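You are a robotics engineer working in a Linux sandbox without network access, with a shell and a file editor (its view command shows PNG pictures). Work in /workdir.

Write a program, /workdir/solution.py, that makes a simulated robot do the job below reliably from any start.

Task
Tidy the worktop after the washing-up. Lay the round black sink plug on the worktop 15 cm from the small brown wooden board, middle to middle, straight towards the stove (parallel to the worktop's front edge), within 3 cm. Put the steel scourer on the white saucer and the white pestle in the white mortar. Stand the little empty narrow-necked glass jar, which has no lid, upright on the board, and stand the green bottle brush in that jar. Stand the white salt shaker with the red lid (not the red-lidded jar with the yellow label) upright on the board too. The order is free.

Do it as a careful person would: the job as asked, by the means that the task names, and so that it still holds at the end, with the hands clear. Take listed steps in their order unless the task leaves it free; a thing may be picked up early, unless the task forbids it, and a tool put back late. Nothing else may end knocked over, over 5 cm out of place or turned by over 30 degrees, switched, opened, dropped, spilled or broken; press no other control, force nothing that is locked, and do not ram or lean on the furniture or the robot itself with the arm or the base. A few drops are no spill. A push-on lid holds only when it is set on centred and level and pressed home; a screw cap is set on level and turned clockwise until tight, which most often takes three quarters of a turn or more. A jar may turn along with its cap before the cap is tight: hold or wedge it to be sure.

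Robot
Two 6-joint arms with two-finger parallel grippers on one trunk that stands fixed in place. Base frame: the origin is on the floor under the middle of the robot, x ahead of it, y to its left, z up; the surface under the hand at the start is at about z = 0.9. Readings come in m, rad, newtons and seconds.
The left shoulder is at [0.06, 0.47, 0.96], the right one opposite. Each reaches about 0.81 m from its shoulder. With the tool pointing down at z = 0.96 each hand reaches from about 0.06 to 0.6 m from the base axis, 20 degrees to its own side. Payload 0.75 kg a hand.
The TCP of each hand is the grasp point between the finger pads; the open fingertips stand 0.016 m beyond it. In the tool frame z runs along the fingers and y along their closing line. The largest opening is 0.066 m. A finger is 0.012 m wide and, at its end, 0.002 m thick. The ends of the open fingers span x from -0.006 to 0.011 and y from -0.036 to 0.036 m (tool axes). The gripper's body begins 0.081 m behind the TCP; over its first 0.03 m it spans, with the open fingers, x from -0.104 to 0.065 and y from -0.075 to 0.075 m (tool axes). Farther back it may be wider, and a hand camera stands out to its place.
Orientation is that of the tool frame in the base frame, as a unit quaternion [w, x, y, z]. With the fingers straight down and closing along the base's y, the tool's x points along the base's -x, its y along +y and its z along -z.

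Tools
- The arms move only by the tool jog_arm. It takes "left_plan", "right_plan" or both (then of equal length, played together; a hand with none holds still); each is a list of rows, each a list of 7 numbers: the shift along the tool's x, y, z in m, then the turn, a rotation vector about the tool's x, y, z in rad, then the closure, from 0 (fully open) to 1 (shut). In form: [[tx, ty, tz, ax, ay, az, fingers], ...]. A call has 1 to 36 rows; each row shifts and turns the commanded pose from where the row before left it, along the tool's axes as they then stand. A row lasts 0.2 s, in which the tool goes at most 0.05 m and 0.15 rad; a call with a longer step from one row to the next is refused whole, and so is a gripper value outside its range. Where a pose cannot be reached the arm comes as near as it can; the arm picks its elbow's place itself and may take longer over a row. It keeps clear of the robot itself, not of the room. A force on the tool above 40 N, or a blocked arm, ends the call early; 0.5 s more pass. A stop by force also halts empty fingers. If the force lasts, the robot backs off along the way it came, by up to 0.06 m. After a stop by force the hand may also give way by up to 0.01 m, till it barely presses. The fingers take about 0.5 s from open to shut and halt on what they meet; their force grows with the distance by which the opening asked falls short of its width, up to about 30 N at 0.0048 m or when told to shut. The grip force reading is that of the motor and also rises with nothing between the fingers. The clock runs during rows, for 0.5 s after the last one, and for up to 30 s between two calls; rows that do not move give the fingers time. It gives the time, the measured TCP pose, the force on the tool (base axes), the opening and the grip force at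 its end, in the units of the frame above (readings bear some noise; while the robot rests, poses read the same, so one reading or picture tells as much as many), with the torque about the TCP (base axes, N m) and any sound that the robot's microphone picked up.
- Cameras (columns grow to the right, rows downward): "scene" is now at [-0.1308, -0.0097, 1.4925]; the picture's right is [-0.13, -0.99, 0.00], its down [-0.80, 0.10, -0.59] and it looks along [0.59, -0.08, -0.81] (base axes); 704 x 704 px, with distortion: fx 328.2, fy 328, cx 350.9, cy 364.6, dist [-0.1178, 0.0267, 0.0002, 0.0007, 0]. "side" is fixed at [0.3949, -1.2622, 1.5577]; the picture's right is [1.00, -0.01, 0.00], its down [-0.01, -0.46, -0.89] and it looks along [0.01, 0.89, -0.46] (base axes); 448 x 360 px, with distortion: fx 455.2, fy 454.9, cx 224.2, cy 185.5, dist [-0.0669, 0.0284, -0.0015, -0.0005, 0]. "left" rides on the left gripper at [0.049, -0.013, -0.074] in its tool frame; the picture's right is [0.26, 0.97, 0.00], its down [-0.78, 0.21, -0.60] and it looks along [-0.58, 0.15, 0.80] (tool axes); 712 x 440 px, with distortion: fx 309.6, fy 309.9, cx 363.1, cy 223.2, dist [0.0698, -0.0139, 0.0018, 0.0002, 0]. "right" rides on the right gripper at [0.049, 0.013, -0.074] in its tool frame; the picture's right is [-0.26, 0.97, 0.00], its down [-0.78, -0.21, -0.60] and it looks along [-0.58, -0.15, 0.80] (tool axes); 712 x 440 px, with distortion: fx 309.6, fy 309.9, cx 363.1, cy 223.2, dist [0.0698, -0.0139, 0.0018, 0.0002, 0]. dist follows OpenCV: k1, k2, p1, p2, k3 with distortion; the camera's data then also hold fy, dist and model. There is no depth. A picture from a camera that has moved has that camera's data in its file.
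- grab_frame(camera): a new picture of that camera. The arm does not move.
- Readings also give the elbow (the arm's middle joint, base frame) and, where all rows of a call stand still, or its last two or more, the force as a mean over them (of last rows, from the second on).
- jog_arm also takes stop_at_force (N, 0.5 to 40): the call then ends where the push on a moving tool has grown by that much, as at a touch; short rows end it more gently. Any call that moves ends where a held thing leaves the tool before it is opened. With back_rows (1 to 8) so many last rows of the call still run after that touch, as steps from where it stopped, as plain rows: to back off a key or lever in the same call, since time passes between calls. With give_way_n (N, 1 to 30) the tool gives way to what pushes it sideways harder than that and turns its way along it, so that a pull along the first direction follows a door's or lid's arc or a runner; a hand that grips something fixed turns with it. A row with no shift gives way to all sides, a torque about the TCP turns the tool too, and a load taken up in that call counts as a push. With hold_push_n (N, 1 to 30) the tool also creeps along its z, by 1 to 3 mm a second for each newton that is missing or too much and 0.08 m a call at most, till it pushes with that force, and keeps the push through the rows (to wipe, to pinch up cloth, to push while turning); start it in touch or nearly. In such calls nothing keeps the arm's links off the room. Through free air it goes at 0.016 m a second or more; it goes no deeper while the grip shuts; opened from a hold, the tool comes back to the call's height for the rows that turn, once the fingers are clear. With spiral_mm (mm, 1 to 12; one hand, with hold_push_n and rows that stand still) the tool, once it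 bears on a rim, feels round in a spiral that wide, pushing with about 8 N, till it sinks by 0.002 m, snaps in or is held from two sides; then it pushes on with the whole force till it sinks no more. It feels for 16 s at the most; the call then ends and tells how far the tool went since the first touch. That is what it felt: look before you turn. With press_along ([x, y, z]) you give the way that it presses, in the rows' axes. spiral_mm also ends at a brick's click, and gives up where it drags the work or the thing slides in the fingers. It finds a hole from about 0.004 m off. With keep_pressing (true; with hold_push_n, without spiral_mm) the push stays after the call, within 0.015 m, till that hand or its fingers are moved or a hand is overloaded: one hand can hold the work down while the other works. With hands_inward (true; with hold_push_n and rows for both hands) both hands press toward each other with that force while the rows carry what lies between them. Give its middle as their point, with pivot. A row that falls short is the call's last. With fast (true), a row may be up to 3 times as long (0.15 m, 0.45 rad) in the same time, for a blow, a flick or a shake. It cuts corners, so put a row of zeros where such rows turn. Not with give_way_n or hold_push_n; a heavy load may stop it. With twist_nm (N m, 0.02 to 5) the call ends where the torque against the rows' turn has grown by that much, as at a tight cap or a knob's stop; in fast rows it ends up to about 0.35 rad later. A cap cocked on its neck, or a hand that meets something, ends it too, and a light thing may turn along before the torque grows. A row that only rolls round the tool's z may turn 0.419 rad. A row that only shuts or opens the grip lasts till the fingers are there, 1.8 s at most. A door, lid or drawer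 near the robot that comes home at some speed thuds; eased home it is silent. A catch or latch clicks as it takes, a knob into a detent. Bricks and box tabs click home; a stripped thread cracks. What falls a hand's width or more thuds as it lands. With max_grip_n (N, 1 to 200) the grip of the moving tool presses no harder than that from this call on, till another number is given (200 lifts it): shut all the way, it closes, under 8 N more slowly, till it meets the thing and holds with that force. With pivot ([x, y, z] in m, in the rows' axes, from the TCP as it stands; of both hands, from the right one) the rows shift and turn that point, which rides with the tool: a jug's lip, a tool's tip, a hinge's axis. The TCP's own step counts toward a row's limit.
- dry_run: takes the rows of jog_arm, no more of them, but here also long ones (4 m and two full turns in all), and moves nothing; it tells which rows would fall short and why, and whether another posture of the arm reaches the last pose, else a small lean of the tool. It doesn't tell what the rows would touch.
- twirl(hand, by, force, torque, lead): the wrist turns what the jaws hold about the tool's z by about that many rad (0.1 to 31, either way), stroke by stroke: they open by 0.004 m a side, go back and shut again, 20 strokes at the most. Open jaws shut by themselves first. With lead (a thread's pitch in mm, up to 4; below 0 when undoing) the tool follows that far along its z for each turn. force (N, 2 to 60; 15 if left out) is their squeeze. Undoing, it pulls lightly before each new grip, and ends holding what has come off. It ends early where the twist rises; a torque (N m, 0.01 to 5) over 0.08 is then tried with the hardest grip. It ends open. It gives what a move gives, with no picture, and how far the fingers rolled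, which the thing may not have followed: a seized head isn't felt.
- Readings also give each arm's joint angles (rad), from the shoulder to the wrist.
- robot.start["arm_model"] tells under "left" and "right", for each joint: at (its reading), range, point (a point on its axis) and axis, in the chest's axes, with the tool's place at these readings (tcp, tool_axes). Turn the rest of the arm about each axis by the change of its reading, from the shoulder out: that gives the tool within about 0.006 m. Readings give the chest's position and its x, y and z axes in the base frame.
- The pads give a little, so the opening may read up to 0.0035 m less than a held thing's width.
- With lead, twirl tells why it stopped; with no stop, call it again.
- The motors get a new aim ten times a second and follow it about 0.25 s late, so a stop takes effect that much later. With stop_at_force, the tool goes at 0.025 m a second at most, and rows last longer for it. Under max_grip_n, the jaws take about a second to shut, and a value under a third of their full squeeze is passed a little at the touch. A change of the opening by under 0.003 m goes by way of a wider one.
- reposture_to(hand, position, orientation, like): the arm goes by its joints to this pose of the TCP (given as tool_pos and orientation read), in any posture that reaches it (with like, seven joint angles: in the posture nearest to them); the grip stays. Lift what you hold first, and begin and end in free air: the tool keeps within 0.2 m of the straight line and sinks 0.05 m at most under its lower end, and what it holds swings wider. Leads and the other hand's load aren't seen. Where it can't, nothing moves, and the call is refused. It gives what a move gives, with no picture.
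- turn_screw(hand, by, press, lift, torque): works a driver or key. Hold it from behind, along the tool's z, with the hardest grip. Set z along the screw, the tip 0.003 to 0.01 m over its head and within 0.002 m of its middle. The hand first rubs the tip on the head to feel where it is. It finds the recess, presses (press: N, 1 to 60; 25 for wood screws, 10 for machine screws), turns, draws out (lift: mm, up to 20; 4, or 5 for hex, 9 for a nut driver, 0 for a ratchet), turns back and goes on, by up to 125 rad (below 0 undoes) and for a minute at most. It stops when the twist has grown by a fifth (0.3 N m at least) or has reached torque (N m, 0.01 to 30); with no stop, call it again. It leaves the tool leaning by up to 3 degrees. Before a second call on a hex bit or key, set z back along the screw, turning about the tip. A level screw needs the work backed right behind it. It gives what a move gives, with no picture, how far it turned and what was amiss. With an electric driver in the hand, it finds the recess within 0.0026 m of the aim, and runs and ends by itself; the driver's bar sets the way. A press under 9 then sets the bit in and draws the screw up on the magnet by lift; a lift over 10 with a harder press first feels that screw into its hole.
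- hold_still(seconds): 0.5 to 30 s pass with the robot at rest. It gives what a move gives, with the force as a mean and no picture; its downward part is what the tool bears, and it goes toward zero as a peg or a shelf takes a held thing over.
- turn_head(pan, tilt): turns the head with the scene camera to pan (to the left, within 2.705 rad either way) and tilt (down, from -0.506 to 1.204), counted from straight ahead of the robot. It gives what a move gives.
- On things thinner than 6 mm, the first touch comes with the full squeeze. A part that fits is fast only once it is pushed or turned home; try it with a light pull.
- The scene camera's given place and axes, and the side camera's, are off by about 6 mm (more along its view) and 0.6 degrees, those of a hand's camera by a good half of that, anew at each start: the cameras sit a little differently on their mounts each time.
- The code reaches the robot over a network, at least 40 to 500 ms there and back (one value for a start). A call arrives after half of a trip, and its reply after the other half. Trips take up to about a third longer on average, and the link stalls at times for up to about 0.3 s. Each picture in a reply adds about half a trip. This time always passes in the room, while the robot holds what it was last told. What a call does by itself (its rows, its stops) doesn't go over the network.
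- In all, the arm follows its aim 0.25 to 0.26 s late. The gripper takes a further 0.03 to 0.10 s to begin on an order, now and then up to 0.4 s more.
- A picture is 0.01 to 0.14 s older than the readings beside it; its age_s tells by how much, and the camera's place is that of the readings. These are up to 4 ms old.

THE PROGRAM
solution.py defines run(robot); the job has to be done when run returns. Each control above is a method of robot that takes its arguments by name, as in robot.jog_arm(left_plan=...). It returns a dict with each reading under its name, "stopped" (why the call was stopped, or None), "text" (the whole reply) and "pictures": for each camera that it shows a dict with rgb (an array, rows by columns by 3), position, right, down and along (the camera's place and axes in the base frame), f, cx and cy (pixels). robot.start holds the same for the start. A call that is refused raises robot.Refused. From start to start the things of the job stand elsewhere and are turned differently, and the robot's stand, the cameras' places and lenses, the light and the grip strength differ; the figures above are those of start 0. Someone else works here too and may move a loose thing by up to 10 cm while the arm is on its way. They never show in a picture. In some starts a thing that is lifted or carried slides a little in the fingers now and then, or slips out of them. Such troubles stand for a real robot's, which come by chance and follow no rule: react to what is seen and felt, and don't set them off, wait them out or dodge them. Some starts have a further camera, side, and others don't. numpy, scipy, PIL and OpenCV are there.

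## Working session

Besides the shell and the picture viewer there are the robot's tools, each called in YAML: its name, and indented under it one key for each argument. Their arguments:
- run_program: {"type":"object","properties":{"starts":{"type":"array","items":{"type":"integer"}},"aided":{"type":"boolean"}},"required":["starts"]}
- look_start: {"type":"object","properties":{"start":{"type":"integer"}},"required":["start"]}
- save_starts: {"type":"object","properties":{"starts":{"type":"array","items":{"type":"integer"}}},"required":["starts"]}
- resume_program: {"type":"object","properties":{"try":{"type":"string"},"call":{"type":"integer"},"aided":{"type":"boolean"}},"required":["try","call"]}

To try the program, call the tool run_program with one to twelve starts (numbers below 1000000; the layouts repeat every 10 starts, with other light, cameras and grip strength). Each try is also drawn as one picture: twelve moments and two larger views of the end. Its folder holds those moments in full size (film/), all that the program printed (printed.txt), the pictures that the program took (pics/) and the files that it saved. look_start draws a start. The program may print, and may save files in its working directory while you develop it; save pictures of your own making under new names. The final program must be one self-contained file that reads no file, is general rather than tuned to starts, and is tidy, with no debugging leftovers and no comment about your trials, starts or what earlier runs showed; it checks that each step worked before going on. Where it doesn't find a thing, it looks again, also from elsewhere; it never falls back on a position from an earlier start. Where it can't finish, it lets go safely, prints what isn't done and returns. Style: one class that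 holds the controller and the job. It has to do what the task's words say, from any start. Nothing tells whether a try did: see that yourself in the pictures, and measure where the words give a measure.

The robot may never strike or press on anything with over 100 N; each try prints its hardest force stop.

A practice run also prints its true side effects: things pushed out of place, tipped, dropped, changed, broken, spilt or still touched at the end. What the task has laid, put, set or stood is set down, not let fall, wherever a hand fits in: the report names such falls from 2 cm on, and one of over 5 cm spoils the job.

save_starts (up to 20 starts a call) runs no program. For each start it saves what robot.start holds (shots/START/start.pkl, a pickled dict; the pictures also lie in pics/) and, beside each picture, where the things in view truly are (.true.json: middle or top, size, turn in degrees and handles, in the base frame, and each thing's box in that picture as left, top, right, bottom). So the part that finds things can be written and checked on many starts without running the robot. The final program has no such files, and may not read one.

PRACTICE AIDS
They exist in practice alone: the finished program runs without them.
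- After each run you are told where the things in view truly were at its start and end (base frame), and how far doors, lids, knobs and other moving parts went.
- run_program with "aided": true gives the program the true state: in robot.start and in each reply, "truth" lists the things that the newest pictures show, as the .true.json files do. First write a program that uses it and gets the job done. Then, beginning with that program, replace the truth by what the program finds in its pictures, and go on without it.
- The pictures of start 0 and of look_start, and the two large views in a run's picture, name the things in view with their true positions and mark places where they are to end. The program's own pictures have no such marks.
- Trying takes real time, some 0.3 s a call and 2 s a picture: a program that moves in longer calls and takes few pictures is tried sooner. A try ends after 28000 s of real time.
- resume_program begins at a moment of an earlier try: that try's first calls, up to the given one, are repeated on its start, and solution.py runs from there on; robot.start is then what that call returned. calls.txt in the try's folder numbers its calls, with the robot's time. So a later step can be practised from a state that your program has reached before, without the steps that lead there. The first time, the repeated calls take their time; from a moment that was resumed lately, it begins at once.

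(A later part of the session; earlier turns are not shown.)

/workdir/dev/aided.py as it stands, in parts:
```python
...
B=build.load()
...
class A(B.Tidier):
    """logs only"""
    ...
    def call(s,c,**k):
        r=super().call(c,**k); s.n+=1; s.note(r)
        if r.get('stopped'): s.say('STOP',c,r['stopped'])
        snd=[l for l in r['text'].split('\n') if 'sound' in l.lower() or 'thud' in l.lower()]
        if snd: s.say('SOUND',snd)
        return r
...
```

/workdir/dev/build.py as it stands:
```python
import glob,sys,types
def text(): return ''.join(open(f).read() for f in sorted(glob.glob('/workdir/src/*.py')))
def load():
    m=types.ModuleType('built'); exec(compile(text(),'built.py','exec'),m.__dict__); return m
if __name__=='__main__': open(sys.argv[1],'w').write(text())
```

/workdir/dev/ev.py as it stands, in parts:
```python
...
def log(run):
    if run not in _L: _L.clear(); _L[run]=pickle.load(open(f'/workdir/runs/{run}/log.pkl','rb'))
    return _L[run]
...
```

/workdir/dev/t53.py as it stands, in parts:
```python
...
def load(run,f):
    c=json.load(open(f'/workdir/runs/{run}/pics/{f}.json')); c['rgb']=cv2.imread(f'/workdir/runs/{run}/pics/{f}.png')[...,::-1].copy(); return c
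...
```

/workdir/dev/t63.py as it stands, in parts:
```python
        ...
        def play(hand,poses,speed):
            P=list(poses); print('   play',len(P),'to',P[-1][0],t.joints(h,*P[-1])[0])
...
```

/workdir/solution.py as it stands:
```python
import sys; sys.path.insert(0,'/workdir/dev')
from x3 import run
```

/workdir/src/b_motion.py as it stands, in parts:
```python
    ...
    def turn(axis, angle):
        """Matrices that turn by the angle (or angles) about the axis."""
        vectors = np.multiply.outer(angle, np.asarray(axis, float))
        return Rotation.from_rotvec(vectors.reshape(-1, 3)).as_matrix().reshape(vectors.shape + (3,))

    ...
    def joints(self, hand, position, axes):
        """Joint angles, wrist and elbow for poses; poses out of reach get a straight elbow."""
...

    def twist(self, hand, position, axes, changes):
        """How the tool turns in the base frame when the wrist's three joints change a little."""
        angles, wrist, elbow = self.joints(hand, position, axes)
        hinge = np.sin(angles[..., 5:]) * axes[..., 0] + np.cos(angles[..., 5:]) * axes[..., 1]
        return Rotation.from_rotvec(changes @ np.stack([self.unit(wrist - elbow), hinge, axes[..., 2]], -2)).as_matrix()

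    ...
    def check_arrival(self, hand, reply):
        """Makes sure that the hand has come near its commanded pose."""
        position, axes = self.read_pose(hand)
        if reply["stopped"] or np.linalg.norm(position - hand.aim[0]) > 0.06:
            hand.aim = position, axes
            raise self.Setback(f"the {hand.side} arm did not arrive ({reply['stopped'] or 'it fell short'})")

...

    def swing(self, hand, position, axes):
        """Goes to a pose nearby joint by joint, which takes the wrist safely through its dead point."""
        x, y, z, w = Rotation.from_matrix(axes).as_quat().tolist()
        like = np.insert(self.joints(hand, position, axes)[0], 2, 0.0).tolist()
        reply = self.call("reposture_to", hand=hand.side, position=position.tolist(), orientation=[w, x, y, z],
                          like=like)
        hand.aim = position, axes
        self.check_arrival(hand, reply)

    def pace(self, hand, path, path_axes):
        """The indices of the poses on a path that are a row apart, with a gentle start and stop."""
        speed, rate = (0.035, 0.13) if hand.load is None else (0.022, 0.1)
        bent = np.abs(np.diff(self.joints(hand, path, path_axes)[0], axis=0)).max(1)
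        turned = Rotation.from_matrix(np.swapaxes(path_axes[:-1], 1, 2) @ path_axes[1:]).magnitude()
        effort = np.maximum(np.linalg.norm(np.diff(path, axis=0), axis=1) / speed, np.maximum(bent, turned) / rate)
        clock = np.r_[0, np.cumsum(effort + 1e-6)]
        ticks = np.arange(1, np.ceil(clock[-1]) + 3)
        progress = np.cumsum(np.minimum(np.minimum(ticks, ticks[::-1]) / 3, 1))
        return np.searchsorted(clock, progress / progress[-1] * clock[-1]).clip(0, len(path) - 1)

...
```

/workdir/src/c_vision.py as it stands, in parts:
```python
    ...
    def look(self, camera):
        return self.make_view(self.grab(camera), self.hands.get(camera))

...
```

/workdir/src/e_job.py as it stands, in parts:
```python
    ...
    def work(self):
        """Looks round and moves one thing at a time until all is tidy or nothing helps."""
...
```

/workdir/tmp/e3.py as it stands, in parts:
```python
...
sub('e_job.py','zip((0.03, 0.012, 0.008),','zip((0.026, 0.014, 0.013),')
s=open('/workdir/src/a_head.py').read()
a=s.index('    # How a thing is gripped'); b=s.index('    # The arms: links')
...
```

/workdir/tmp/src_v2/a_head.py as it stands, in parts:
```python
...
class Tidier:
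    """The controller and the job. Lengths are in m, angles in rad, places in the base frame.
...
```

resume_program:
  try: "029_start830"
  call: 327

```text
start 830: the program ran to its end; ended at 536 s after 21 calls; force stops 0; side effects: bottle brush is still touched; picture: runs/031_start830/film.png
truly, at the start (base frame, m): sink plug middle [0.306, 0.024, 0.912], turned -10.0 degrees; worktop beside the sink top [0.39, -0.07, 0.9], turned -90.0 degrees; steel scourer middle [0.462, -0.029, 0.915], turned 158.0 degrees; saucer middle [0.361, 0.176, 0.91], turned -157.0 degrees; pestle middle [0.594, -0.138, 0.962], turned -110.0 degrees; mortar middle [0.567, 0.239, 0.933], turned 128.0 degrees; bottle brush jar middle [0.645, -0.201, 0.946], turned -115.0 degrees; small wooden board middle [0.398, -0.204, 0.906], turned -90.0 degrees; bottle brush middle [0.339, -0.44, 0.907], turned 0.0 degrees; soap bottle top [0.645, -0.201, 0.905], turned -115.0 degrees; salt shaker middle [0.595, -0.079, 0.956], turned -88.0 degrees; kettle lid middle [0.475, -0.539, 1.143], turned to -0.0 degrees (shut 0.0, open 82.0); salt shaker lid middle [0.595, -0.079, 1.004], turned -88.0 degrees; electric kettle middle [0.457, -0.562, 1.036], turned -128.0 degrees; pint glass middle [0.505, 0.575, 0.804], turned -90.0 degrees; kettle base middle [0.478, -0.535, 0.911], turned -128.0 degrees
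truly, at the end (base frame, m): sink plug middle [0.403, -0.364, 0.912], turned -60.0 degrees; worktop beside the sink top [0.39, -0.07, 0.9], turned -90.0 degrees; steel scourer middle [0.347, 0.182, 0.92], turned 160.0 degrees; saucer middle [0.362, 0.178, 0.91], turned -157.0 degrees; pestle middle [0.553, 0.243, 0.954], turned -92.0 degrees; mortar middle [0.567, 0.239, 0.933], turned 128.0 degrees; bottle brush jar middle [0.351, -0.205, 0.958], turned -100.0 degrees; small wooden board middle [0.399, -0.203, 0.906], turned -90.0 degrees; bottle brush middle [0.32, -0.311, 1.12], turned 91.0 degrees; soap bottle top [0.351, -0.205, 0.917], turned -100.0 degrees; salt shaker middle [0.442, -0.206, 0.968], turned -91.0 degrees; salt shaker lid middle [0.442, -0.206, 1.016], turned -91.0 degrees; kettle lid middle [0.475, -0.539, 1.143], turned to -0.0 degrees (shut 0.0, open 82.0); electric kettle middle [0.457, -0.562, 1.036], turned -128.0 degrees; kettle base middle [0.478, -0.535, 0.911], turned -128.0 degrees; kettle switch middle [0.408, -0.624, 0.938], turned to -0.0 degrees (shut 0.0, open 14.0)
truly, parts that move: kettle lid turns from 0 (shut) to 82 (open) degrees: -0 at the start, -0 to -0 on the way, -0 at the end; kettle switch turns from 0 (shut) to 14 (open) degrees: -0 at the start, -0 to -0 on the way, -0 at the end
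start [ 0.69 -0.92  2.51 -0.91  0.25  1.59] [ 0.31 -0.32  1.15] [ 0.31 -0.32  1.15] [ 0.69 -0.92  2.51 -0.91  0.25  1.59]
NO  [ 0.64 -0.68  2.35  0.65 -0.2   0.45] 1 refused: it found no way there; nothing moved
NO  [ 0.64 -0.68  2.35  0.65 -0.2   0.45] 0 refused: it found no way there; nothing moved
ok  [ 0.69 -0.92  2.51 -0.91  0.25  1.64] 1 -> [ 0.69 -0.92  2.52 -0.92  0.25  1.66] 1.8s
ok  [ 0.69 -0.92  2.51 -0.91  0.25  1.59] True -> [ 0.69 -0.92  2.52 -0.9   0.26  1.59] 1.1s
ok  [ 0.69 -0.82  2.41 -0.91  0.25  1.59] 1 -> [ 0.69 -0.83  2.43 -0.9   0.26  1.58] 1.1s
ok  [ 0.69 -0.92  2.51 -0.91  0.25  1.59] True -> [ 0.7  -0.9   2.51 -0.9   0.27  1.59] 1.2s
ok  [ 0.69 -0.92  2.51 -0.91  0.25  0.39] 1 -> [ 0.7  -0.91  2.51 -0.93  0.26  0.43] 1.9s
ok  [ 0.69 -0.92  2.51 -0.91  0.25  1.59] True -> [ 0.69 -0.91  2.52 -0.93  0.26  1.62] 1.8s
ok  [ 0.69 -0.92  2.51 -0.    0.25  1.59] 1 -> [ 0.68 -0.91  2.52  0.03  0.25  1.56] 2.1s
ok  [ 0.69 -0.92  2.51 -0.91  0.25  1.59] True -> [ 0.69 -0.91  2.52 -0.88  0.25  1.56] 2.0s
ok  [ 0.69 -0.92  2.51 -0.91 -0.25  1.59] 1 -> [ 0.69 -0.91  2.52 -0.92 -0.24  1.61] 1.6s
ok  [ 0.69 -0.92  2.51 -0.91  0.25  1.59] True -> [ 0.69 -0.91  2.52 -0.93  0.25  1.62] 1.6s
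ok  [ 0.69 -0.92  2.51  0.91 -0.25  1.59] 1 -> [ 0.69 -0.91  2.52  0.9  -0.25  1.6 ] 3.2s
ok  [ 0.69 -0.92  2.51 -0.91  0.25  1.59] True -> [ 0.69 -0.92  2.52 -0.9   0.25  1.59] 3.1s
ok  [ 0.69 -0.92  2.51  0.91 -0.25  0.  ] 1 -> [ 0.69 -0.92  2.52  0.91 -0.25 -0.  ] 3.0s
ok  [ 0.69 -0.92  2.51 -0.91  0.25  1.59] True -> [ 0.69 -0.92  2.52 -0.92  0.26  1.6 ] 3.1s
NO  [ 0.69 -0.92  2.51 -0.   -0.25  0.  ] 1 refused: it found no way there; nothing moved
ok  [ 0.64 -0.68  2.35  0.65 -0.4   0.45] 1 -> [ 0.64 -0.68  2.37  0.64 -0.39  0.46] 3.1s
ok  [ 0.69 -0.92  2.51 -0.91  0.25  1.59] True -> [ 0.69 -0.9   2.51 -0.9   0.25  1.59] 2.8s
NO  [ 0.64 -0.68  2.35  0.3  -0.2   0.8 ] 1 refused: it found no way there; nothing moved
NO  [ 0.58 -0.43  2.52 -0.44 -0.93  0.29] 1 refused: it found no way there; nothing moved
```

```bash
cd /workdir && cat > dev/x3.py <<'E'
from aided import *
from scipy.spatial.transform import Rotation
np.set_printoptions(precision=2,suppress=True,linewidth=170)
def fk(s,h,q):
    pan,lean,bend,tw,pi_,ro=q; lean+=s.BEND; bend-=s.BEND
    Rz=s.turn(UP,pan); R1=Rz@s.turn((0,1,0),lean); R2=Rz@s.turn((0,1,0),lean+bend)
    R=R2@s.turn(UP,tw)@s.turn((0,1,0),pi_)@s.turn(UP,ro)
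    return h.shoulder+s.UPPER_ARM*R1[:,2]+s.FOREARM*R2[:,2]+s.HAND*R[:,2],R
def run(robot):
    s=B.Tidier(robot); h=s.hands['right']; f=open('probe.txt','w'); D=[]
    J=lambda:np.delete(s.reading['right_joint angles'],2)
    q0=J(); rng=np.random.default_rng(1)
    def go(q,like=True):
        q=np.array(q,float); p,R=fk(s,h,q); x,y,z,w=Rotation.from_matrix(R).as_quat().tolist(); k=dict(like=np.insert(q,2,0.).tolist()) if like else {}
        t0=s.reading['t']; a=J()
        try: s.call('reposture_to',hand='right',position=p.tolist(),orientation=[w,x,y,z],**k); ok=True
        except s.Setback as e: ok=False
        print('ok' if ok else 'NO',a,'->',q,J() if ok else '',p,'%.1fs'%(s.reading['t']-t0),file=f,flush=True); D.append((ok,a,q,J()))
        return ok
    Q=[]
    for tw in (-1.2,-.9,-.6,-.3,0,.3,.6,.9,1.2):
        for pi_ in (-.15,-.3,-.6):
            Q.append([*q0[:3],tw,pi_,.68-tw])
    for ro in (-1.5,-.7,0,.7,1.5,2.2): Q.append([*q0[:3],0,-.25,ro])
    for _ in range(20): Q.append([*(q0[:3]+rng.uniform([-.2,0,-.4],[.3,.5,0])),*rng.uniform([-1,-.8,-.5],[1,-.15,1.5])])
    for q in Q:
        if go(q) and not go(q0): go([*q0[:3],.9,-.25,0]); go(q0)
    pickle.dump(D,open('probe.pkl','wb'))
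E
echo
```

```text
(no output)
```

resume_program:
  try: "029_start830"
  call: 327

```text
start 830: the program ran to its end; ended at 581 s after 69 calls; force stops 0; side effects: bottle brush is still touched; picture: runs/032_start830/film.png
truly, at the start (base frame, m): sink plug middle [0.306, 0.024, 0.912], turned -10.0 degrees; worktop beside the sink top [0.39, -0.07, 0.9], turned -90.0 degrees; steel scourer middle [0.462, -0.029, 0.915], turned 158.0 degrees; saucer middle [0.361, 0.176, 0.91], turned -157.0 degrees; pestle middle [0.594, -0.138, 0.962], turned -110.0 degrees; mortar middle [0.567, 0.239, 0.933], turned 128.0 degrees; bottle brush jar middle [0.645, -0.201, 0.946], turned -115.0 degrees; small wooden board middle [0.398, -0.204, 0.906], turned -90.0 degrees; bottle brush middle [0.339, -0.44, 0.907], turned 0.0 degrees; soap bottle top [0.645, -0.201, 0.905], turned -115.0 degrees; salt shaker middle [0.595, -0.079, 0.956], turned -88.0 degrees; kettle lid middle [0.475, -0.539, 1.143], turned to -0.0 degrees (shut 0.0, open 82.0); salt shaker lid middle [0.595, -0.079, 1.004], turned -88.0 degrees; electric kettle middle [0.457, -0.562, 1.036], turned -128.0 degrees; pint glass middle [0.505, 0.575, 0.804], turned -90.0 degrees; kettle base middle [0.478, -0.535, 0.911], turned -128.0 degrees
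truly, at the end (base frame, m): sink plug middle [0.403, -0.364, 0.912], turned -60.0 degrees; worktop beside the sink top [0.39, -0.07, 0.9], turned -90.0 degrees; steel scourer middle [0.347, 0.182, 0.92], turned 160.0 degrees; saucer middle [0.362, 0.178, 0.91], turned -157.0 degrees; pestle middle [0.553, 0.243, 0.954], turned -92.0 degrees; mortar middle [0.567, 0.239, 0.933], turned 128.0 degrees; bottle brush jar middle [0.351, -0.205, 0.958], turned -100.0 degrees; small wooden board middle [0.399, -0.203, 0.906], turned -90.0 degrees; bottle brush middle [0.317, -0.308, 1.117], turned 91.0 degrees; soap bottle top [0.351, -0.205, 0.917], turned -100.0 degrees; salt shaker middle [0.442, -0.206, 0.968], turned -91.0 degrees; salt shaker lid middle [0.442, -0.206, 1.016], turned -91.0 degrees; kettle lid middle [0.475, -0.539, 1.143], turned to -0.0 degrees (shut 0.0, open 82.0); electric kettle middle [0.457, -0.562, 1.036], turned -128.0 degrees; kettle base middle [0.478, -0.535, 0.911], turned -128.0 degrees; kettle switch middle [0.408, -0.624, 0.938], turned to -0.0 degrees (shut 0.0, open 14.0)
truly, parts that move: kettle lid turns from 0 (shut) to 82 (open) degrees: -0 at the start, -0 to -0 on the way, -0 at the end; kettle switch turns from 0 (shut) to 14 (open) degrees: -0 at the start, -0 to -0 on the way, -0 at the end
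```

```bash
cd /workdir && python3 dev/build.py solution.py && grep -v -- '-> \[ 0.69 -0.92  2.51 -0.91  0.25  1.59\]' runs/032_start830/probe.txt | cut -c1-190; grep -c '^NO.*-> \[ 0.69 -0.92  2.51 -0.91  0.25  1.59\]' runs/032_start830/probe.txt
```

```text
ok [ 0.69 -0.92  2.51 -0.91  0.25  1.59] -> [ 0.69 -0.92  2.51 -1.2  -0.15  1.88] [ 0.7  -0.92  2.52 -1.16 -0.13  1.84] [ 0.27 -0.26  1.19] 1.5s
ok [ 0.68 -0.92  2.52 -0.91  0.24  1.59] -> [ 0.69 -0.92  2.51 -1.2  -0.3   1.88] [ 0.69 -0.92  2.52 -1.18 -0.29  1.86] [ 0.25 -0.24  1.2 ] 1.7s
NO [ 0.69 -0.92  2.52 -0.92  0.25  1.6 ] -> [ 0.69 -0.92  2.51 -1.2  -0.6   1.88]  [ 0.2  -0.22  1.22] 0.0s
ok [ 0.69 -0.92  2.52 -0.92  0.25  1.6 ] -> [ 0.69 -0.92  2.51 -0.9  -0.15  1.58] [ 0.69 -0.92  2.52 -0.9  -0.14  1.57] [ 0.27 -0.26  1.2 ] 1.8s
ok [ 0.69 -0.92  2.52 -0.91  0.24  1.59] -> [ 0.69 -0.92  2.51 -0.9  -0.3   1.58] [ 0.69 -0.92  2.52 -0.9  -0.29  1.58] [ 0.25 -0.25  1.22] 1.7s
ok [ 0.69 -0.92  2.52 -0.91  0.24  1.59] -> [ 0.69 -0.92  2.51 -0.9  -0.6   1.58] [ 0.69 -0.92  2.52 -0.9  -0.59  1.58] [ 0.21 -0.23  1.25] 2.0s
ok [ 0.69 -0.92  2.52 -0.94  0.25  1.62] -> [ 0.69 -0.92  2.51 -0.6  -0.15  1.28] [ 0.69 -0.92  2.52 -0.63 -0.14  1.31] [ 0.28 -0.27  1.2 ] 1.5s
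ok [ 0.69 -0.92  2.52 -0.89  0.24  1.58] -> [ 0.69 -0.92  2.51 -0.6  -0.3   1.28] [ 0.69 -0.92  2.52 -0.6  -0.29  1.27] [ 0.26 -0.26  1.23] 1.7s
NO [ 0.69 -0.92  2.52 -0.91  0.25  1.59] -> [ 0.69 -0.92  2.51 -0.6  -0.6   1.28]  [ 0.22 -0.25  1.27] 0.0s
ok [ 0.69 -0.92  2.52 -0.91  0.25  1.59] -> [ 0.69 -0.92  2.51 -0.3  -0.15  0.98] [ 0.68 -0.92  2.52 -0.42 -0.14  1.09] [ 0.28 -0.28  1.21] 2.0s
NO [ 0.69 -0.92  2.52 -0.89  0.24  1.57] -> [ 0.69 -0.92  2.51 -0.3  -0.3   0.98]  [ 0.27 -0.27  1.24] 0.0s
NO [ 0.69 -0.92  2.52 -0.89  0.24  1.57] -> [ 0.69 -0.92  2.51 -0.3  -0.6   0.98]  [ 0.24 -0.28  1.29] 0.0s
NO [ 0.69 -0.92  2.52 -0.89  0.24  1.57] -> [ 0.69 -0.92  2.51  0.   -0.15  0.68]  [ 0.29 -0.28  1.21] 0.0s
NO [ 0.69 -0.92  2.52 -0.89  0.24  1.57] -> [ 0.69 -0.92  2.51  0.   -0.3   0.68]  [ 0.28 -0.29  1.24] 0.0s
NO [ 0.69 -0.92  2.52 -0.89  0.24  1.57] -> [ 0.69 -0.92  2.51  0.   -0.6   0.68]  [ 0.26 -0.3   1.29] 0.0s
NO [ 0.69 -0.92  2.52 -0.89  0.24  1.57] -> [ 0.69 -0.92  2.51  0.3  -0.15  0.38]  [ 0.29 -0.29  1.21] 0.0s
NO [ 0.69 -0.92  2.52 -0.89  0.24  1.57] -> [ 0.69 -0.92  2.51  0.3  -0.3   0.38]  [ 0.29 -0.3   1.24] 0.0s
NO [ 0.69 -0.92  2.52 -0.89  0.24  1.57] -> [ 0.69 -0.92  2.51  0.3  -0.6   0.38]  [ 0.28 -0.33  1.29] 0.0s
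NO [ 0.69 -0.92  2.52 -0.89  0.24  1.57] -> [ 0.69 -0.92  2.51  0.6  -0.15  0.08]  [ 0.3 -0.3  1.2] 0.0s
NO [ 0.69 -0.92  2.52 -0.89  0.24  1.57] -> [ 0.69 -0.92  2.51  0.6  -0.3   0.08]  [ 0.3  -0.31  1.23] 0.0s
NO [ 0.69 -0.92  2.52 -0.89  0.24  1.57] -> [ 0.69 -0.92  2.51  0.6  -0.6   0.08]  [ 0.3  -0.35  1.27] 0.0s
ok [ 0.69 -0.92  2.52 -0.89  0.24  1.57] -> [ 0.69 -0.92  2.51  0.9  -0.15 -0.22] [ 0.59 -0.92  2.52 -0.16 -0.07  0.84] [ 0.3 -0.3  1.2] 6.7s
ok [ 0.69 -0.92  2.52 -0.88  0.26  1.57] -> [ 0.69 -0.92  2.51  0.9  -0.3  -0.22] [ 0.69 -0.92  2.51  0.9  -0.3  -0.22] [ 0.31 -0.32  1.22] 3.3s
NO [ 0.69 -0.92  2.53 -0.89  0.24  1.59] -> [ 0.69 -0.92  2.51  0.9  -0.6  -0.22]  [ 0.32 -0.37  1.25] 0.0s
ok [ 0.69 -0.92  2.53 -0.89  0.24  1.59] -> [ 0.69 -0.92  2.51  1.2  -0.15 -0.52] [ 0.61 -0.92  2.52  0.4  -0.06  0.28] [ 0.3  -0.3   1.19] 3.7s
NO [ 0.69 -0.92  2.52 -0.91  0.25  1.6 ] -> [ 0.69 -0.92  2.51  1.2  -0.3  -0.52]  [ 0.32 -0.33  1.2 ] 0.0s
NO [ 0.69 -0.92  2.52 -0.91  0.25  1.6 ] -> [ 0.69 -0.92  2.51  1.2  -0.6  -0.52]  [ 0.33 -0.38  1.22] 0.0s
NO [ 0.69 -0.92  2.52 -0.91  0.25  1.6 ] -> [ 0.69 -0.92  2.51  0.   -0.25 -1.5 ]  [ 0.28 -0.28  1.23] 0.0s
NO [ 0.69 -0.92  2.52 -0.91  0.25  1.6 ] -> [ 0.69 -0.92  2.51  0.   -0.25 -0.7 ]  [ 0.28 -0.28  1.23] 0.0s
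NO [ 0.69 -0.92  2.52 -0.91  0.25  1.6 ] -> [ 0.69 -0.92  2.51  0.   -0.25  0.  ]  [ 0.28 -0.28  1.23] 0.0s
NO [ 0.69 -0.92  2.52 -0.91  0.25  1.6 ] -> [ 0.69 -0.92  2.51  0.   -0.25  0.7 ]  [ 0.28 -0.28  1.23] 0.0s
NO [ 0.69 -0.92  2.52 -0.91  0.25  1.6 ] -> [ 0.69 -0.92  2.51  0.   -0.25  1.5 ]  [ 0.28 -0.28  1.23] 0.0s
NO [ 0.69 -0.92  2.52 -0.91  0.25  1.6 ] -> [ 0.69 -0.92  2.51  0.   -0.25  2.2 ]  [ 0.28 -0.28  1.23] 0.0s
ok [ 0.69 -0.92  2.52 -0.91  0.25  1.6 ] -> [ 0.74 -0.45  2.17  0.9  -0.6   0.35] [ 0.74 -0.45  2.18  0.9  -0.58  0.35] [ 0.41 -0.27  1.26] 6.4s
ok [ 0.69 -0.91  2.51 -0.91  0.25  1.6 ] -> [ 0.9  -0.72  2.33 -0.94 -0.31  0.58] [ 0.9  -0.72  2.34 -0.95 -0.29  0.58] [ 0.23 -0.17  1.24] 1.8s
NO [ 0.69 -0.91  2.51 -0.92  0.25  1.6 ] -> [ 0.65 -0.53  2.23 -0.09 -0.71  0.31]  [ 0.34 -0.24  1.32] 0.0s
NO [ 0.69 -0.91  2.51 -0.92  0.25  1.6 ] -> [ 0.59 -0.79  2.41 -0.44 -0.48  1.46]  [ 0.29 -0.27  1.27] 0.0s
NO [ 0.69 -0.91  2.51 -0.92  0.25  1.6 ] -> [ 0.97 -0.56  2.33 -0.45 -0.7   1.44]  [ 0.22 -0.14  1.27] 0.0s
NO [ 0.69 -0.91  2.51 -0.92  0.25  1.6 ] -> [ 0.75 -0.87  2.36  0.55 -0.4   1.33]  [ 0.3 -0.3  1.3] 0.0s
ok [ 0.69 -0.91  2.51 -0.92  0.25  1.6 ] -> [ 0.51 -0.66  2.3  -0.88 -0.38  1.21] [ 0.51 -0.66  2.31 -0.86 -0.37  1.19] [ 0.34 -0.25  1.25] 3.1s
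NO [ 0.68 -0.91  2.51 -0.9   0.24  1.58] -> [ 0.79 -0.79  2.45  0.02 -0.47  1.01]  [ 0.28 -0.25  1.26] 0.0s
NO [ 0.68 -0.91  2.51 -0.9   0.24  1.58] -> [ 0.56 -0.51  2.39  0.57 -0.68  1.1 ]  [ 0.41 -0.33  1.22] 0.0s
NO [ 0.68 -0.91  2.51 -0.9   0.24  1.58] -> [ 0.58 -0.88  2.45  0.72 -0.23  0.44]  [ 0.33 -0.33  1.23] 0.0s
NO [ 0.68 -0.91  2.51 -0.9   0.24  1.58] -> [ 0.63 -0.92  2.37  0.44 -0.26  0.06]  [ 0.3  -0.32  1.29] 0.0s
NO [ 0.68 -0.91  2.51 -0.9   0.24  1.58] -> [ 0.6  -0.6   2.43  0.93 -0.7   0.46]  [ 0.4  -0.37  1.2 ] 0.0s
ok [ 0.68 -0.91  2.51 -0.9   0.24  1.58] -> [ 0.94 -0.71  2.35 -0.95 -0.36  1.34] [ 0.93 -0.71  2.36 -0.95 -0.36  1.34] [ 0.21 -0.16  1.24] 3.3s
ok [ 0.69 -0.9   2.51 -0.89  0.25  1.58] -> [ 0.9  -0.48  2.38 -0.51 -0.3  -0.08] [ 0.9  -0.48  2.39 -0.5  -0.29 -0.09] [ 0.28 -0.14  1.15] 2.3s
NO [ 0.69 -0.91  2.51 -0.9   0.24  1.59] -> [ 0.9  -0.89  2.44 -0.67 -0.56  0.13]  [ 0.18 -0.22  1.29] 0.0s
NO [ 0.69 -0.91  2.51 -0.9   0.24  1.59] -> [ 0.83 -0.83  2.27 -0.99 -0.63  0.34]  [ 0.17 -0.21  1.33] 0.0s
NO [ 0.69 -0.91  2.51 -0.9   0.24  1.59] -> [ 0.54 -0.61  2.26  0.45 -0.37  0.36]  [ 0.39 -0.31  1.26] 0.0s
NO [ 0.69 -0.91  2.51 -0.9   0.24  1.59] -> [ 0.92 -0.61  2.44 -0.32 -0.45 -0.11]  [ 0.26 -0.16  1.2 ] 0.0s
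NO [ 0.69 -0.91  2.51 -0.9   0.24  1.59] -> [ 0.99 -0.8   2.21 -0.85 -0.63  1.03]  [ 0.13 -0.2   1.36] 0.0s
NO [ 0.69 -0.91  2.51 -0.9   0.24  1.59] -> [ 0.84 -0.86  2.26 -0.16 -0.37  0.41]  [ 0.24 -0.25  1.35] 0.0s
0
```

```bash
cd /workdir && cat > dev/x4.py <<'E'
from x3 import *
def run(robot):
    s=B.Tidier(robot); h=s.hands['right']; f=open('probe.txt','w'); h.closure=1.
    J=lambda:np.delete(s.reading['right_joint angles'],2)
    rng=np.random.default_rng(2); cur=J()
    def rep(q):
        p,R=fk(s,h,q); x,y,z,w=Rotation.from_matrix(R).as_quat().tolist()
        try: s.call('reposture_to',hand='right',position=p.tolist(),orientation=[w,x,y,z],like=np.insert(q,2,0.).tolist()); h.aim=p,R; return True
        except s.Setback as e: return False
    def jog(a,b,step=.1):
        n=int(np.ceil(np.abs(b-a).max()/step))+1
        try: s.play(h,[fk(s,h,q) for q in np.linspace(a,b,n)[1:]],.049)
        except s.Setback as e: print('   setback',e,file=f)
    rep(cur)
    for i in range(54):
        while True:
            q=np.r_[rng.uniform([.3,-1,1.6],[1.1,.2,2.6]),rng.uniform(-1,1),np.sign(cur[4])*.2,rng.uniform(-1.5,1.5)]
            if fk(s,h,q)[0][2]>1.27 and 1.0<q[1]+q[2]<1.9: break
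        jog(cur,q,.12); a=J(); b=q*[1,1,1,1,-1,1]; mode=('rep','jog','jogskew')[i%3]; t0=s.reading['t']; ok=True
        if mode=='jogskew': b[3]=rng.uniform(-1,1); b[5]+=q[3]-b[3]
        if mode=='rep': ok=rep(b)
        else: jog(q,b)
        print(mode,'ok' if ok else 'NO',a,'->',b,'miss',J()-b,'%.1fs'%(s.reading['t']-t0),'BAD' if np.abs(J()-b).max()>.3 else '',file=f,flush=True)
        cur=b if ok else q
        if np.abs(J()-cur).max()>.6:
            if not rep(cur): cur=J(); rep(cur)
E
printf "import sys; sys.path.insert(0,'/workdir/dev')\nfrom x4 import run\n" > solution.py
cd dev; python3 - <<'E'
from ev import *
np.set_printoptions(precision=2,suppress=True,linewidth=170)
L=log('017_start412')
for i in range(62,len(L)):
    e=L[i]; print(i,e[0],np.array(e[2]['left_joint angles']),np.array(e[2]['right_joint angles']))
E
tail -12 ../runs/017_start412/calls.txt
```

```text
62 sight_brush brush [ 1.18 -0.15  0.    1.84 -0.05  0.63  0.04] [ 1.1  -0.15  0.    2.33  0.02 -0.9  -0.04]
63 extra brush [ 1.18 -0.15  0.    1.83 -0.05  0.63  0.04] [ 1.11  0.14  0.    2.44  0.03 -1.3  -0.04]
64 extra brush [ 1.18 -0.15  0.    1.83 -0.05  0.63  0.04] [ 1.13  0.09  0.    2.69  0.04 -1.48 -0.04]
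65 survey brush [ 0.05 -0.53  0.    1.53 -0.05  1.85  0.05] [ 0.07 -0.53  0.    1.55 -0.04  1.83  0.04]
301 387.1 s jog_arm
302 387.4 s grab_frame
303 389.1 s jog_arm
304 390.8 s jog_arm
305 393.0 s jog_arm
306 393.3 s grab_frame
307 397.8 s jog_arm
308 400.9 s jog_arm
309 403.0 s jog_arm
310 404.7 s reposture_to
311 408.9 s jog_arm
312 409.2 s grab_frame
```

resume_program:
  try: "029_start830"
  call: 327

```text
start 830: the program ran to its end; ended at 808 s after 109 calls; force stops 0; side effects: bottle brush is still touched; picture: runs/033_start830/film.png
truly, at the start (base frame, m): sink plug middle [0.306, 0.024, 0.912], turned -10.0 degrees; worktop beside the sink top [0.39, -0.07, 0.9], turned -90.0 degrees; steel scourer middle [0.462, -0.029, 0.915], turned 158.0 degrees; saucer middle [0.361, 0.176, 0.91], turned -157.0 degrees; pestle middle [0.594, -0.138, 0.962], turned -110.0 degrees; mortar middle [0.567, 0.239, 0.933], turned 128.0 degrees; bottle brush jar middle [0.645, -0.201, 0.946], turned -115.0 degrees; small wooden board middle [0.398, -0.204, 0.906], turned -90.0 degrees; bottle brush middle [0.339, -0.44, 0.907], turned 0.0 degrees; soap bottle top [0.645, -0.201, 0.905], turned -115.0 degrees; salt shaker middle [0.595, -0.079, 0.956], turned -88.0 degrees; kettle lid middle [0.475, -0.539, 1.143], turned to -0.0 degrees (shut 0.0, open 82.0); salt shaker lid middle [0.595, -0.079, 1.004], turned -88.0 degrees; electric kettle middle [0.457, -0.562, 1.036], turned -128.0 degrees; pint glass middle [0.505, 0.575, 0.804], turned -90.0 degrees; kettle base middle [0.478, -0.535, 0.911], turned -128.0 degrees
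truly, at the end (base frame, m): sink plug middle [0.403, -0.364, 0.912], turned -60.0 degrees; worktop beside the sink top [0.39, -0.07, 0.9], turned -90.0 degrees; steel scourer middle [0.347, 0.182, 0.92], turned 160.0 degrees; saucer middle [0.362, 0.178, 0.91], turned -157.0 degrees; pestle middle [0.553, 0.243, 0.954], turned -92.0 degrees; mortar middle [0.567, 0.239, 0.933], turned 128.0 degrees; bottle brush jar middle [0.351, -0.205, 0.958], turned -100.0 degrees; small wooden board middle [0.399, -0.203, 0.906], turned -90.0 degrees; bottle brush middle [0.277, -0.282, 1.391], turned 129.0 degrees; soap bottle top [0.351, -0.205, 0.917], turned -100.0 degrees; salt shaker middle [0.442, -0.206, 0.968], turned -91.0 degrees; kettle lid middle [0.475, -0.539, 1.143], turned to -0.0 degrees (shut 0.0, open 82.0); salt shaker lid middle [0.442, -0.206, 1.016], turned -91.0 degrees
truly, parts that move: kettle lid turns from 0 (shut) to 82 (open) degrees: -0 at the start, -0 to -0 on the way, -0 at the end; kettle switch turns from 0 (shut) to 14 (open) degrees: -0 at the start, -0 to -0 on the way, -0 at the end
```

```bash
cd /workdir && python3 dev/build.py solution.py; cat $(ls -d runs/03[3-9]_start830 | tail -1)/probe.txt | sort -s -k1,1 | cut -c1-170
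```

```text
jog ok [ 0.57 -0.37  1.83 -0.79 -0.2  -1.4 ] -> [ 0.57 -0.37  1.82 -0.8   0.2  -1.38] miss [-0.    0.    0.01 -0.   -0.01 -0.01] 1.8s 
jog ok [ 0.86 -0.75  2.15 -0.38  0.2  -1.23] -> [ 0.87 -0.77  2.15 -0.42 -0.2  -1.18] miss [ 0.01  0.01  0.01  0.03  0.02 -0.03] 1.6s 
jog ok [ 0.68 -0.58  1.8  -0.05 -0.19 -0.96] -> [ 0.67 -0.57  1.79 -0.05  0.2  -0.96] miss [ 0.   -0.    0.01 -0.01  0.    0.01] 1.7s 
jog ok [ 0.35 -0.65  1.93 -0.61  0.21  0.69] -> [ 0.35 -0.65  1.92 -0.64 -0.2   0.71] miss [-0.    0.   -0.   -0.04  0.01  0.04] 1.6s 
jog ok [ 0.84 -0.55  2.    0.44 -0.19  0.33] -> [ 0.85 -0.54  1.99  0.46  0.2   0.31] miss [ 0.01 -0.01  0.01 -0.04 -0.01  0.04] 1.6s 
jog ok [ 0.41 -0.24  1.75 -0.39  0.2  -0.4 ] -> [ 0.4  -0.27  1.74 -0.39 -0.2  -0.4 ] miss [ 0.    0.03  0.01  0.02  0.01 -0.02] 1.6s 
jog ok [ 0.79 -0.17  1.72  0.05 -0.19  1.51] -> [ 0.8  -0.17  1.7   0.07  0.2   1.49] miss [ 0.    0.    0.01  0.   -0.01 -0.  ] 1.7s 
jog ok [ 0.96 -0.56  1.88 -0.96  0.2   0.53] -> [ 0.96 -0.55  1.86 -0.95 -0.2   0.53] miss [-0.    0.    0.01  0.02  0.01 -0.02] 1.7s 
jog ok [ 0.67 -0.8   2.29 -0.78 -0.19  1.29] -> [ 0.65 -0.83  2.29 -0.81  0.2   1.32] miss [ 0.    0.02  0.   -0.01 -0.    0.01] 1.7s 
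jog ok [ 0.38 -0.81  2.17  1.    0.2  -0.65] -> [ 0.38 -0.82  2.17  0.97 -0.2  -0.62] miss [-0.    0.01  0.    0.02  0.02 -0.01] 1.7s 
jog ok [ 0.76 -0.83  2.29  0.31 -0.19 -0.99] -> [ 0.77 -0.84  2.29  0.34  0.2  -1.01] miss [-0.    0.01  0.01  0.03 -0.   -0.03] 1.6s 
jog ok [ 0.63 -0.45  1.82  0.54  0.21 -1.24] -> [ 0.63 -0.45  1.81  0.57 -0.2  -1.27] miss [ 0.01 -0.    0.01  0.03  0.01 -0.03] 1.7s 
jog ok [ 0.94 -0.32  1.71 -0.26 -0.19  1.32] -> [ 0.94 -0.32  1.69 -0.28  0.2   1.34] miss [ 0.01  0.    0.01 -0.02 -0.    0.02] 1.7s 
jog ok [ 0.61 -0.51  1.89  0.57  0.2  -1.04] -> [ 0.61 -0.5   1.87  0.57 -0.2  -1.04] miss [-0.   -0.    0.01 -0.01  0.01  0.01] 1.6s 
jog ok [ 0.67 -0.72  1.78 -0.21 -0.19 -1.  ] -> [ 0.66 -0.73  1.76 -0.24  0.2  -0.97] miss [ 0.    0.01  0.01  0.    0.   -0.  ] 2.0s 
jog ok [ 0.49 -0.9   2.12 -0.88  0.21 -1.01] -> [ 0.48 -0.92  2.1  -0.87 -0.2  -1.03] miss [ 0.01  0.01  0.01  0.02  0.02 -0.02] 1.6s 
jog ok [ 0.69 -0.14  1.73 -0.15 -0.2  -0.52] -> [ 0.7  -0.14  1.71 -0.14  0.2  -0.54] miss [ 0.    0.    0.02 -0.   -0.01 -0.  ] 1.6s 
jog ok [ 0.54 -0.34  1.79  0.52  0.2   0.29] -> [ 0.53 -0.34  1.78  0.56 -0.2   0.25] miss [ 0.    0.    0.01  0.02  0.01 -0.02] 1.7s 
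jogskew ok [ 0.95 -0.87  2.05  0.04  0.2   0.3 ] -> [ 0.97 -0.88  2.05  0.01 -0.2   0.33] miss [ 0.01  0.01  0.    0.06  0.01 -0.06] 1.9s 
jogskew ok [ 0.5  -0.8   2.01  0.14 -0.2   1.37] -> [ 0.49 -0.82  1.99  0.42  0.2   1.1 ] miss [-0.    0.01  0.01 -0.01 -0.   -0.  ] 1.8s 
jogskew ok [ 0.44 -0.67  1.77 -0.66  0.21 -0.57] -> [ 0.43 -0.69  1.76  0.65 -0.2  -1.87] miss [-0.01  0.02  0.01 -0.02  0.01  0.01] 3.5s 
jogskew ok [ 0.44 -0.64  1.67  0.49 -0.19 -0.38] -> [ 0.44 -0.64  1.66  0.31  0.2  -0.21] miss [-0.   -0.    0.01  0.04 -0.01 -0.03] 1.6s 
jogskew ok [ 1.   -0.59  1.7   0.46  0.21 -1.18] -> [ 1.01 -0.61  1.69  0.74 -0.2  -1.46] miss [ 0.    0.02  0.01  0.    0.01 -0.01] 1.7s 
jogskew ok [ 0.89 -0.23  1.63 -0.61 -0.2  -1.46] -> [ 0.89 -0.25  1.61  0.81  0.2  -2.88] miss [-0.    0.02  0.01  0.02 -0.   -0.03] 3.8s 
jogskew ok [ 0.32 -0.93  2.26  0.76  0.2  -0.18] -> [ 0.32 -0.94  2.26  0.25 -0.2   0.33] miss [ 0.02  0.01  0.    0.09  0.01 -0.09] 2.0s 
jogskew ok [ 0.32 -0.89  2.01 -0.76 -0.2  -0.14] -> [ 0.32 -0.9   2.01  0.7   0.2  -1.6 ] miss [ 0.03  0.01  0.01 -0.16 -0.02  0.13] 3.8s 
jogskew ok [ 0.82 -0.28  1.73  0.68  0.2   0.32] -> [ 0.83 -0.28  1.71  0.9  -0.2   0.11] miss [-0.   -0.    0.    0.02  0.02 -0.02] 1.6s 
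jogskew ok [ 0.99 -0.86  2.24 -0.2  -0.19  0.86] -> [ 1.   -0.87  2.24  0.02  0.2   0.63] miss [-0.    0.01  0.01  0.04  0.   -0.05] 1.8s 
jogskew ok [ 0.83 -0.27  1.73 -0.46  0.21 -0.42] -> [ 0.83 -0.26  1.71 -0.4  -0.2  -0.49] miss [ 0.    0.    0.02  0.01  0.   -0.01] 1.7s 
jogskew ok [ 0.45 -0.48  2.04  0.76 -0.2  -1.29] -> [ 0.42 -0.5   2.05 -0.09  0.2  -0.43] miss [ 0.    0.02  0.   -0.02  0.    0.02] 2.6s 
jogskew ok [ 0.81 -0.8   2.05  0.74  0.2   0.41] -> [ 0.81 -0.82  2.05 -0.86 -0.2   2.02] miss [-0.    0.01  0.    0.    0.01  0.  ] 4.3s 
jogskew ok [ 0.45 -0.5   1.88 -0.07 -0.2   1.  ] -> [ 0.45 -0.5   1.88 -0.04  0.2   0.97] miss [ 0. -0.  0. -0. -0. -0.] 1.6s 
jogskew ok [ 1.04 -0.47  1.87  0.14  0.21  0.96] -> [ 1.04 -0.47  1.88 -0.43 -0.2   1.54] miss [-0.    0.    0.   -0.01  0.01  0.02] 2.4s 
jogskew ok [ 0.34 -0.12  1.66  0.82 -0.2   0.18] -> [ 0.34 -0.12  1.65 -0.2   0.2   1.21] miss [-0.    0.01  0.    0.02  0.   -0.02] 3.0s 
jogskew ok [ 0.67 -0.76  1.9   0.82  0.21 -0.88] -> [ 0.66 -0.78  1.91  0.63 -0.2  -0.68] miss [ 0.02  0.02  0.    0.05 -0.01 -0.06] 1.8s 
jogskew ok [ 0.73 -0.84  1.91 -0.37 -0.2   1.22] -> [ 0.74 -0.86  1.9  -0.06  0.2   0.91] miss [ 0.01  0.02  0.   -0.08  0.    0.07] 1.7s 
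rep ok [ 0.75 -0.83  2.05  0.31  0.2  -0.2 ] -> [ 0.75 -0.82  2.03  0.34 -0.2  -0.23] miss [ 0.01 -0.01  0.01  0.05  0.01 -0.05] 1.5s 
rep ok [ 0.67 -0.62  1.66 -0.2  -0.19 -0.44] -> [ 0.66 -0.62  1.65 -0.22  0.2  -0.4 ] miss [ 0.01 -0.    0.01 -0.03 -0.01  0.03] 1.4s 
rep ok [ 0.86 -0.66  2.08  0.74  0.2  -0.72] -> [ 0.86 -0.66  2.09  0.78 -0.2  -0.77] miss [ 0.   -0.   -0.    0.03  0.01 -0.03] 1.5s 
rep ok [ 0.67 -0.67  2.02 -0.47 -0.2   0.7 ] -> [ 0.67 -0.67  2.02 -0.47  0.2   0.7 ] miss [ 0.   -0.    0.01 -0.01  0.    0.01] 1.5s 
rep ok [ 0.66 -0.7   1.76 -0.74  0.2   0.93] -> [ 0.67 -0.72  1.77 -0.76 -0.2   0.94] miss [-0.    0.02  0.    0.01  0.   -0.  ] 1.5s 
rep ok [ 0.63 -0.07  1.67  0.09 -0.19  0.53] -> [ 0.63 -0.06  1.65  0.09  0.2   0.53] miss [ 0.    0.    0.01  0.   -0.01 -0.01] 1.5s 
rep ok [ 0.48 -0.78  2.19 -0.53  0.2   0.08] -> [ 0.49 -0.79  2.18 -0.59 -0.2   0.14] miss [ 0.    0.02  0.   -0.01  0.02  0.01] 1.4s 
rep ok [ 0.5  -0.68  2.09 -0.6  -0.2  -0.1 ] -> [ 0.51 -0.67  2.07 -0.56  0.2  -0.14] miss [ 0.   -0.    0.01 -0.01 -0.01  0.01] 1.4s 
rep ok [ 1.05 -0.39  1.69  0.96  0.2   0.51] -> [ 1.06 -0.38  1.67  0.95 -0.2   0.53] miss [ 0.    0.    0.01  0.01  0.01 -0.  ] 1.4s 
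rep ok [ 0.84 -0.2   1.76  0.89 -0.2   1.  ] -> [ 0.84 -0.2   1.76  0.86  0.2   1.04] miss [ 0.   -0.    0.   -0.02 -0.    0.01] 1.5s 
rep ok [ 0.49 -0.75  1.85 -0.53  0.21 -0.75] -> [ 0.48 -0.75  1.84 -0.53 -0.2  -0.75] miss [ 0.01 -0.    0.01  0.04  0.02 -0.04] 1.5s 
rep ok [ 0.38 -0.7   2.14 -0.53 -0.19  0.39] -> [ 0.37 -0.72  2.14 -0.55  0.2   0.41] miss [ 0.01  0.02  0.   -0.05 -0.    0.05] 1.4s 
rep ok [ 0.41 -0.68  2.1   0.71  0.2  -1.07] -> [ 0.41 -0.7   2.09  0.75 -0.2  -1.1 ] miss [-0.    0.02  0.    0.    0.02  0.  ] 1.5s 
rep ok [ 0.57 -0.57  2.07 -0.1  -0.2   0.9 ] -> [ 0.57 -0.57  2.06 -0.07  0.2   0.87] miss [-0.   -0.    0.01  0.02 -0.01 -0.02] 1.5s 
rep ok [ 1.   -0.71  1.87 -0.26  0.21 -0.54] -> [ 1.   -0.73  1.85 -0.22 -0.2  -0.57] miss [ 0.    0.01  0.01  0.    0.01 -0.01] 1.4s 
rep ok [ 1.05 -0.59  2.16  0.12 -0.19 -1.06] -> [ 1.05 -0.62  2.16  0.14  0.2  -1.08] miss [ 0.    0.02  0.01 -0.02 -0.    0.02] 1.5s 
rep ok [ 0.42 -0.5   1.85  0.7   0.21  0.06] -> [ 0.42 -0.53  1.85  0.73 -0.2   0.03] miss [ 0.    0.02  0.    0.01  0.01 -0.01] 1.5s 
rep ok [ 1.   -0.65  2.18  0.01 -0.19  1.33] -> [ 1.01 -0.64  2.18  0.04  0.2   1.3 ] miss [-0.   -0.    0.01  0.01 -0.01 -0.01] 1.5s 
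```

```bash
cd /workdir && python3 - <<'E'
p='src/a_head.py'; s=open(p).read()
old='''    def twist(self, hand, position, axes, changes):
'''
new='''    def pose_at(self, hand, angles):
        """The pose of the hand at these joint angles."""
        pan, lean, bend, twist, pitch, roll = angles
        upper = self.turn(self.UP, pan) @ self.turn((0, 1, 0), lean + self.BEND)
        fore = upper @ self.turn((0, 1, 0), bend - self.BEND)
        axes = fore @ self.turn(self.UP, twist) @ self.turn((0, 1, 0), pitch) @ self.turn(self.UP, roll)
        return hand.shoulder + (self.UPPER_ARM * upper + self.FOREARM * fore + self.HAND * axes)[:, 2], axes

'''+old
assert s.count(old)==1; open(p,'w').write(s.replace(old,new))
p='src/b_motion.py'; s=open(p).read()
a=s.index('    def swing('); b=s.index('    def pace(')
s=s[:a]+'''    def swing(self, hand, position, axes):
        """Goes to a pose nearby joint by joint, which takes the wrist safely through its dead point.

        Where the robot finds no such way itself, it is led along one row by row.
        """
        x, y, z, w = Rotation.from_matrix(axes).as_quat().tolist()
        start, goal = np.delete(self.reading[hand.side + "_joint angles"], 2), self.joints(hand, position, axes)[0]
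        try:
            reply = self.call("reposture_to", hand=hand.side, position=position.tolist(), orientation=[w, x, y, z],
                              like=np.insert(goal, 2, 0.0).tolist())
        except self.Setback:
            way = np.linspace(start, goal, int(np.abs(goal - start).max() / 0.1) + 2)[1:]
            self.play(hand, [self.pose_at(hand, angles) for angles in way], 0.049)
        else:
            hand.aim = position, axes
            self.check_arrival(hand, reply)

'''+s[b:]
open(p,'w').write(s)
E
cat > dev/goon.py <<'E'
# practice only: goes on from a logged state
from aided import *
np.set_printoptions(precision=2,suppress=True,linewidth=170)
FROM={830:('029_start830',60),410:('017_start410',60)}
def run(robot):
    seed=int(os.getcwd().split('start')[-1].split('_')[0]); r,i=FROM[seed]
    st=pickle.load(open(f'/workdir/runs/{r}/log.pkl','rb'))[i][4]
    a=A(robot)
    for k,h in st.pop('hands').items(): vars(a.hands[k]).update(vars(h))
    vars(a).update(st); a.tag='brush'; a.background=a.look('scene'); a.background.free[:]=0
    sw=a.swing; call=a.call
    def swing(h,p,R):
        q=np.array(a.reading[h.side+'_joint angles']); n=a.log_refused=[0]; sw(h,p,R); print('swing',h.side,'refused' if n[0] else '',q,'->',a.joints(h,p,R)[0],np.array(a.reading[h.side+'_joint angles']))
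    def c2(c,**k):
        try: return call(c,**k)
        except a.Setback: a.log_refused[0]=1; raise
    a.swing=swing; a.call=c2
    try: a.work()
    finally: pickle.dump(a.log,open('log.pkl','wb'))
E
printf "import sys; sys.path.insert(0,'/workdir/dev')\nfrom goon import run\n" > solution.py; awk 'length>120' src/*.py; grep -n -B1 -A2 '^29[23] ' runs/017_start410/calls.txt
```

```text
291-291 406.3 s jog_arm
292:292 406.6 s grab_frame
293:293 415.0 s jog_arm
294-294 415.5 s grab_frame
295-295 419.6 s jog_armTraceback (most recent call last):
  File "<stdin>", line 13, in <module>
AssertionError
```

resume_program:
  try: "029_start830"
  call: 326

```text
start 830: the program crashed; ended at 495 s after 1 calls; force stops 0; side effects: bottle brush is still touched; picture: runs/034_start830/film.png
truly, at the start (base frame, m): sink plug middle [0.306, 0.024, 0.912], turned -10.0 degrees; worktop beside the sink top [0.39, -0.07, 0.9], turned -90.0 degrees; steel scourer middle [0.462, -0.029, 0.915], turned 158.0 degrees; saucer middle [0.361, 0.176, 0.91], turned -157.0 degrees; pestle middle [0.594, -0.138, 0.962], turned -110.0 degrees; mortar middle [0.567, 0.239, 0.933], turned 128.0 degrees; bottle brush jar middle [0.645, -0.201, 0.946], turned -115.0 degrees; small wooden board middle [0.398, -0.204, 0.906], turned -90.0 degrees; bottle brush middle [0.339, -0.44, 0.907], turned 0.0 degrees; soap bottle top [0.645, -0.201, 0.905], turned -115.0 degrees; salt shaker middle [0.595, -0.079, 0.956], turned -88.0 degrees; kettle lid middle [0.475, -0.539, 1.143], turned to -0.0 degrees (shut 0.0, open 82.0); salt shaker lid middle [0.595, -0.079, 1.004], turned -88.0 degrees; electric kettle middle [0.457, -0.562, 1.036], turned -128.0 degrees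; pint glass middle [0.505, 0.575, 0.804], turned -90.0 degrees; kettle base middle [0.478, -0.535, 0.911], turned -128.0 degrees
truly, at the end (base frame, m): sink plug middle [0.403, -0.364, 0.912], turned -60.0 degrees; worktop beside the sink top [0.39, -0.07, 0.9], turned -90.0 degrees; steel scourer middle [0.347, 0.182, 0.92], turned 160.0 degrees; saucer middle [0.362, 0.178, 0.91], turned -157.0 degrees; pestle middle [0.553, 0.243, 0.954], turned -92.0 degrees; mortar middle [0.567, 0.239, 0.933], turned 128.0 degrees; bottle brush jar middle [0.351, -0.205, 0.958], turned -100.0 degrees; small wooden board middle [0.399, -0.203, 0.906], turned -90.0 degrees; bottle brush middle [0.343, -0.439, 0.934], turned 0.0 degrees; soap bottle top [0.351, -0.205, 0.917], turned -100.0 degrees; salt shaker middle [0.442, -0.206, 0.968], turned -91.0 degrees; kettle base middle [0.478, -0.535, 0.911], turned -128.0 degrees; electric kettle middle [0.457, -0.562, 1.036], turned -128.0 degrees; kettle switch middle [0.408, -0.624, 0.938], turned to -0.0 degrees (shut 0.0, open 14.0); kettle lid middle [0.475, -0.539, 1.143], turned to -0.0 degrees (shut 0.0, open 82.0); big saucepan lid middle [0.398, -0.724, 0.926], turned 91.0 degrees
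truly, parts that move: kettle lid turns from 0 (shut) to 82 (open) degrees: -0 at the start, -0 to -0 on the way, -0 at the end; kettle switch turns from 0 (shut) to 14 (open) degrees: -0 at the start, -0 to -0 on the way, -0 at the end
Traceback (most recent call last):
  File "/workdir/dev/goon.py", line 10, in run
    vars(a).update(st); a.tag='brush'; a.background=a.look('scene'); a.background.free[:]=0
                                                    ~~~~~~^^^^^^^^^
  File "built.py", line 524, in look
  File "/workdir/dev/aided.py", line 22, in grab
    tag=[f.name for f in traceback.extract_stack() if f.name in('prepare','calibrate','survey','examine','check_place','sight_brush','verify','inspect_load','extra')][-1]
        ~~~~~~~~~~~~~~~~~~~~~~~~~~~~~~~~~~~~~~~~~~~~~~~~~~~~~~~~~~~~~~~~~~~~~~~~~~~~~~~~~~~~~~~~~~~~~~~~~~~~~~~~~~~~~~~~~~~~~~~~~~~~~~~~~~~~~~~~~~~~~~~~~~~~~~~~~~~~~~^^^^
IndexError: list index out of range
```

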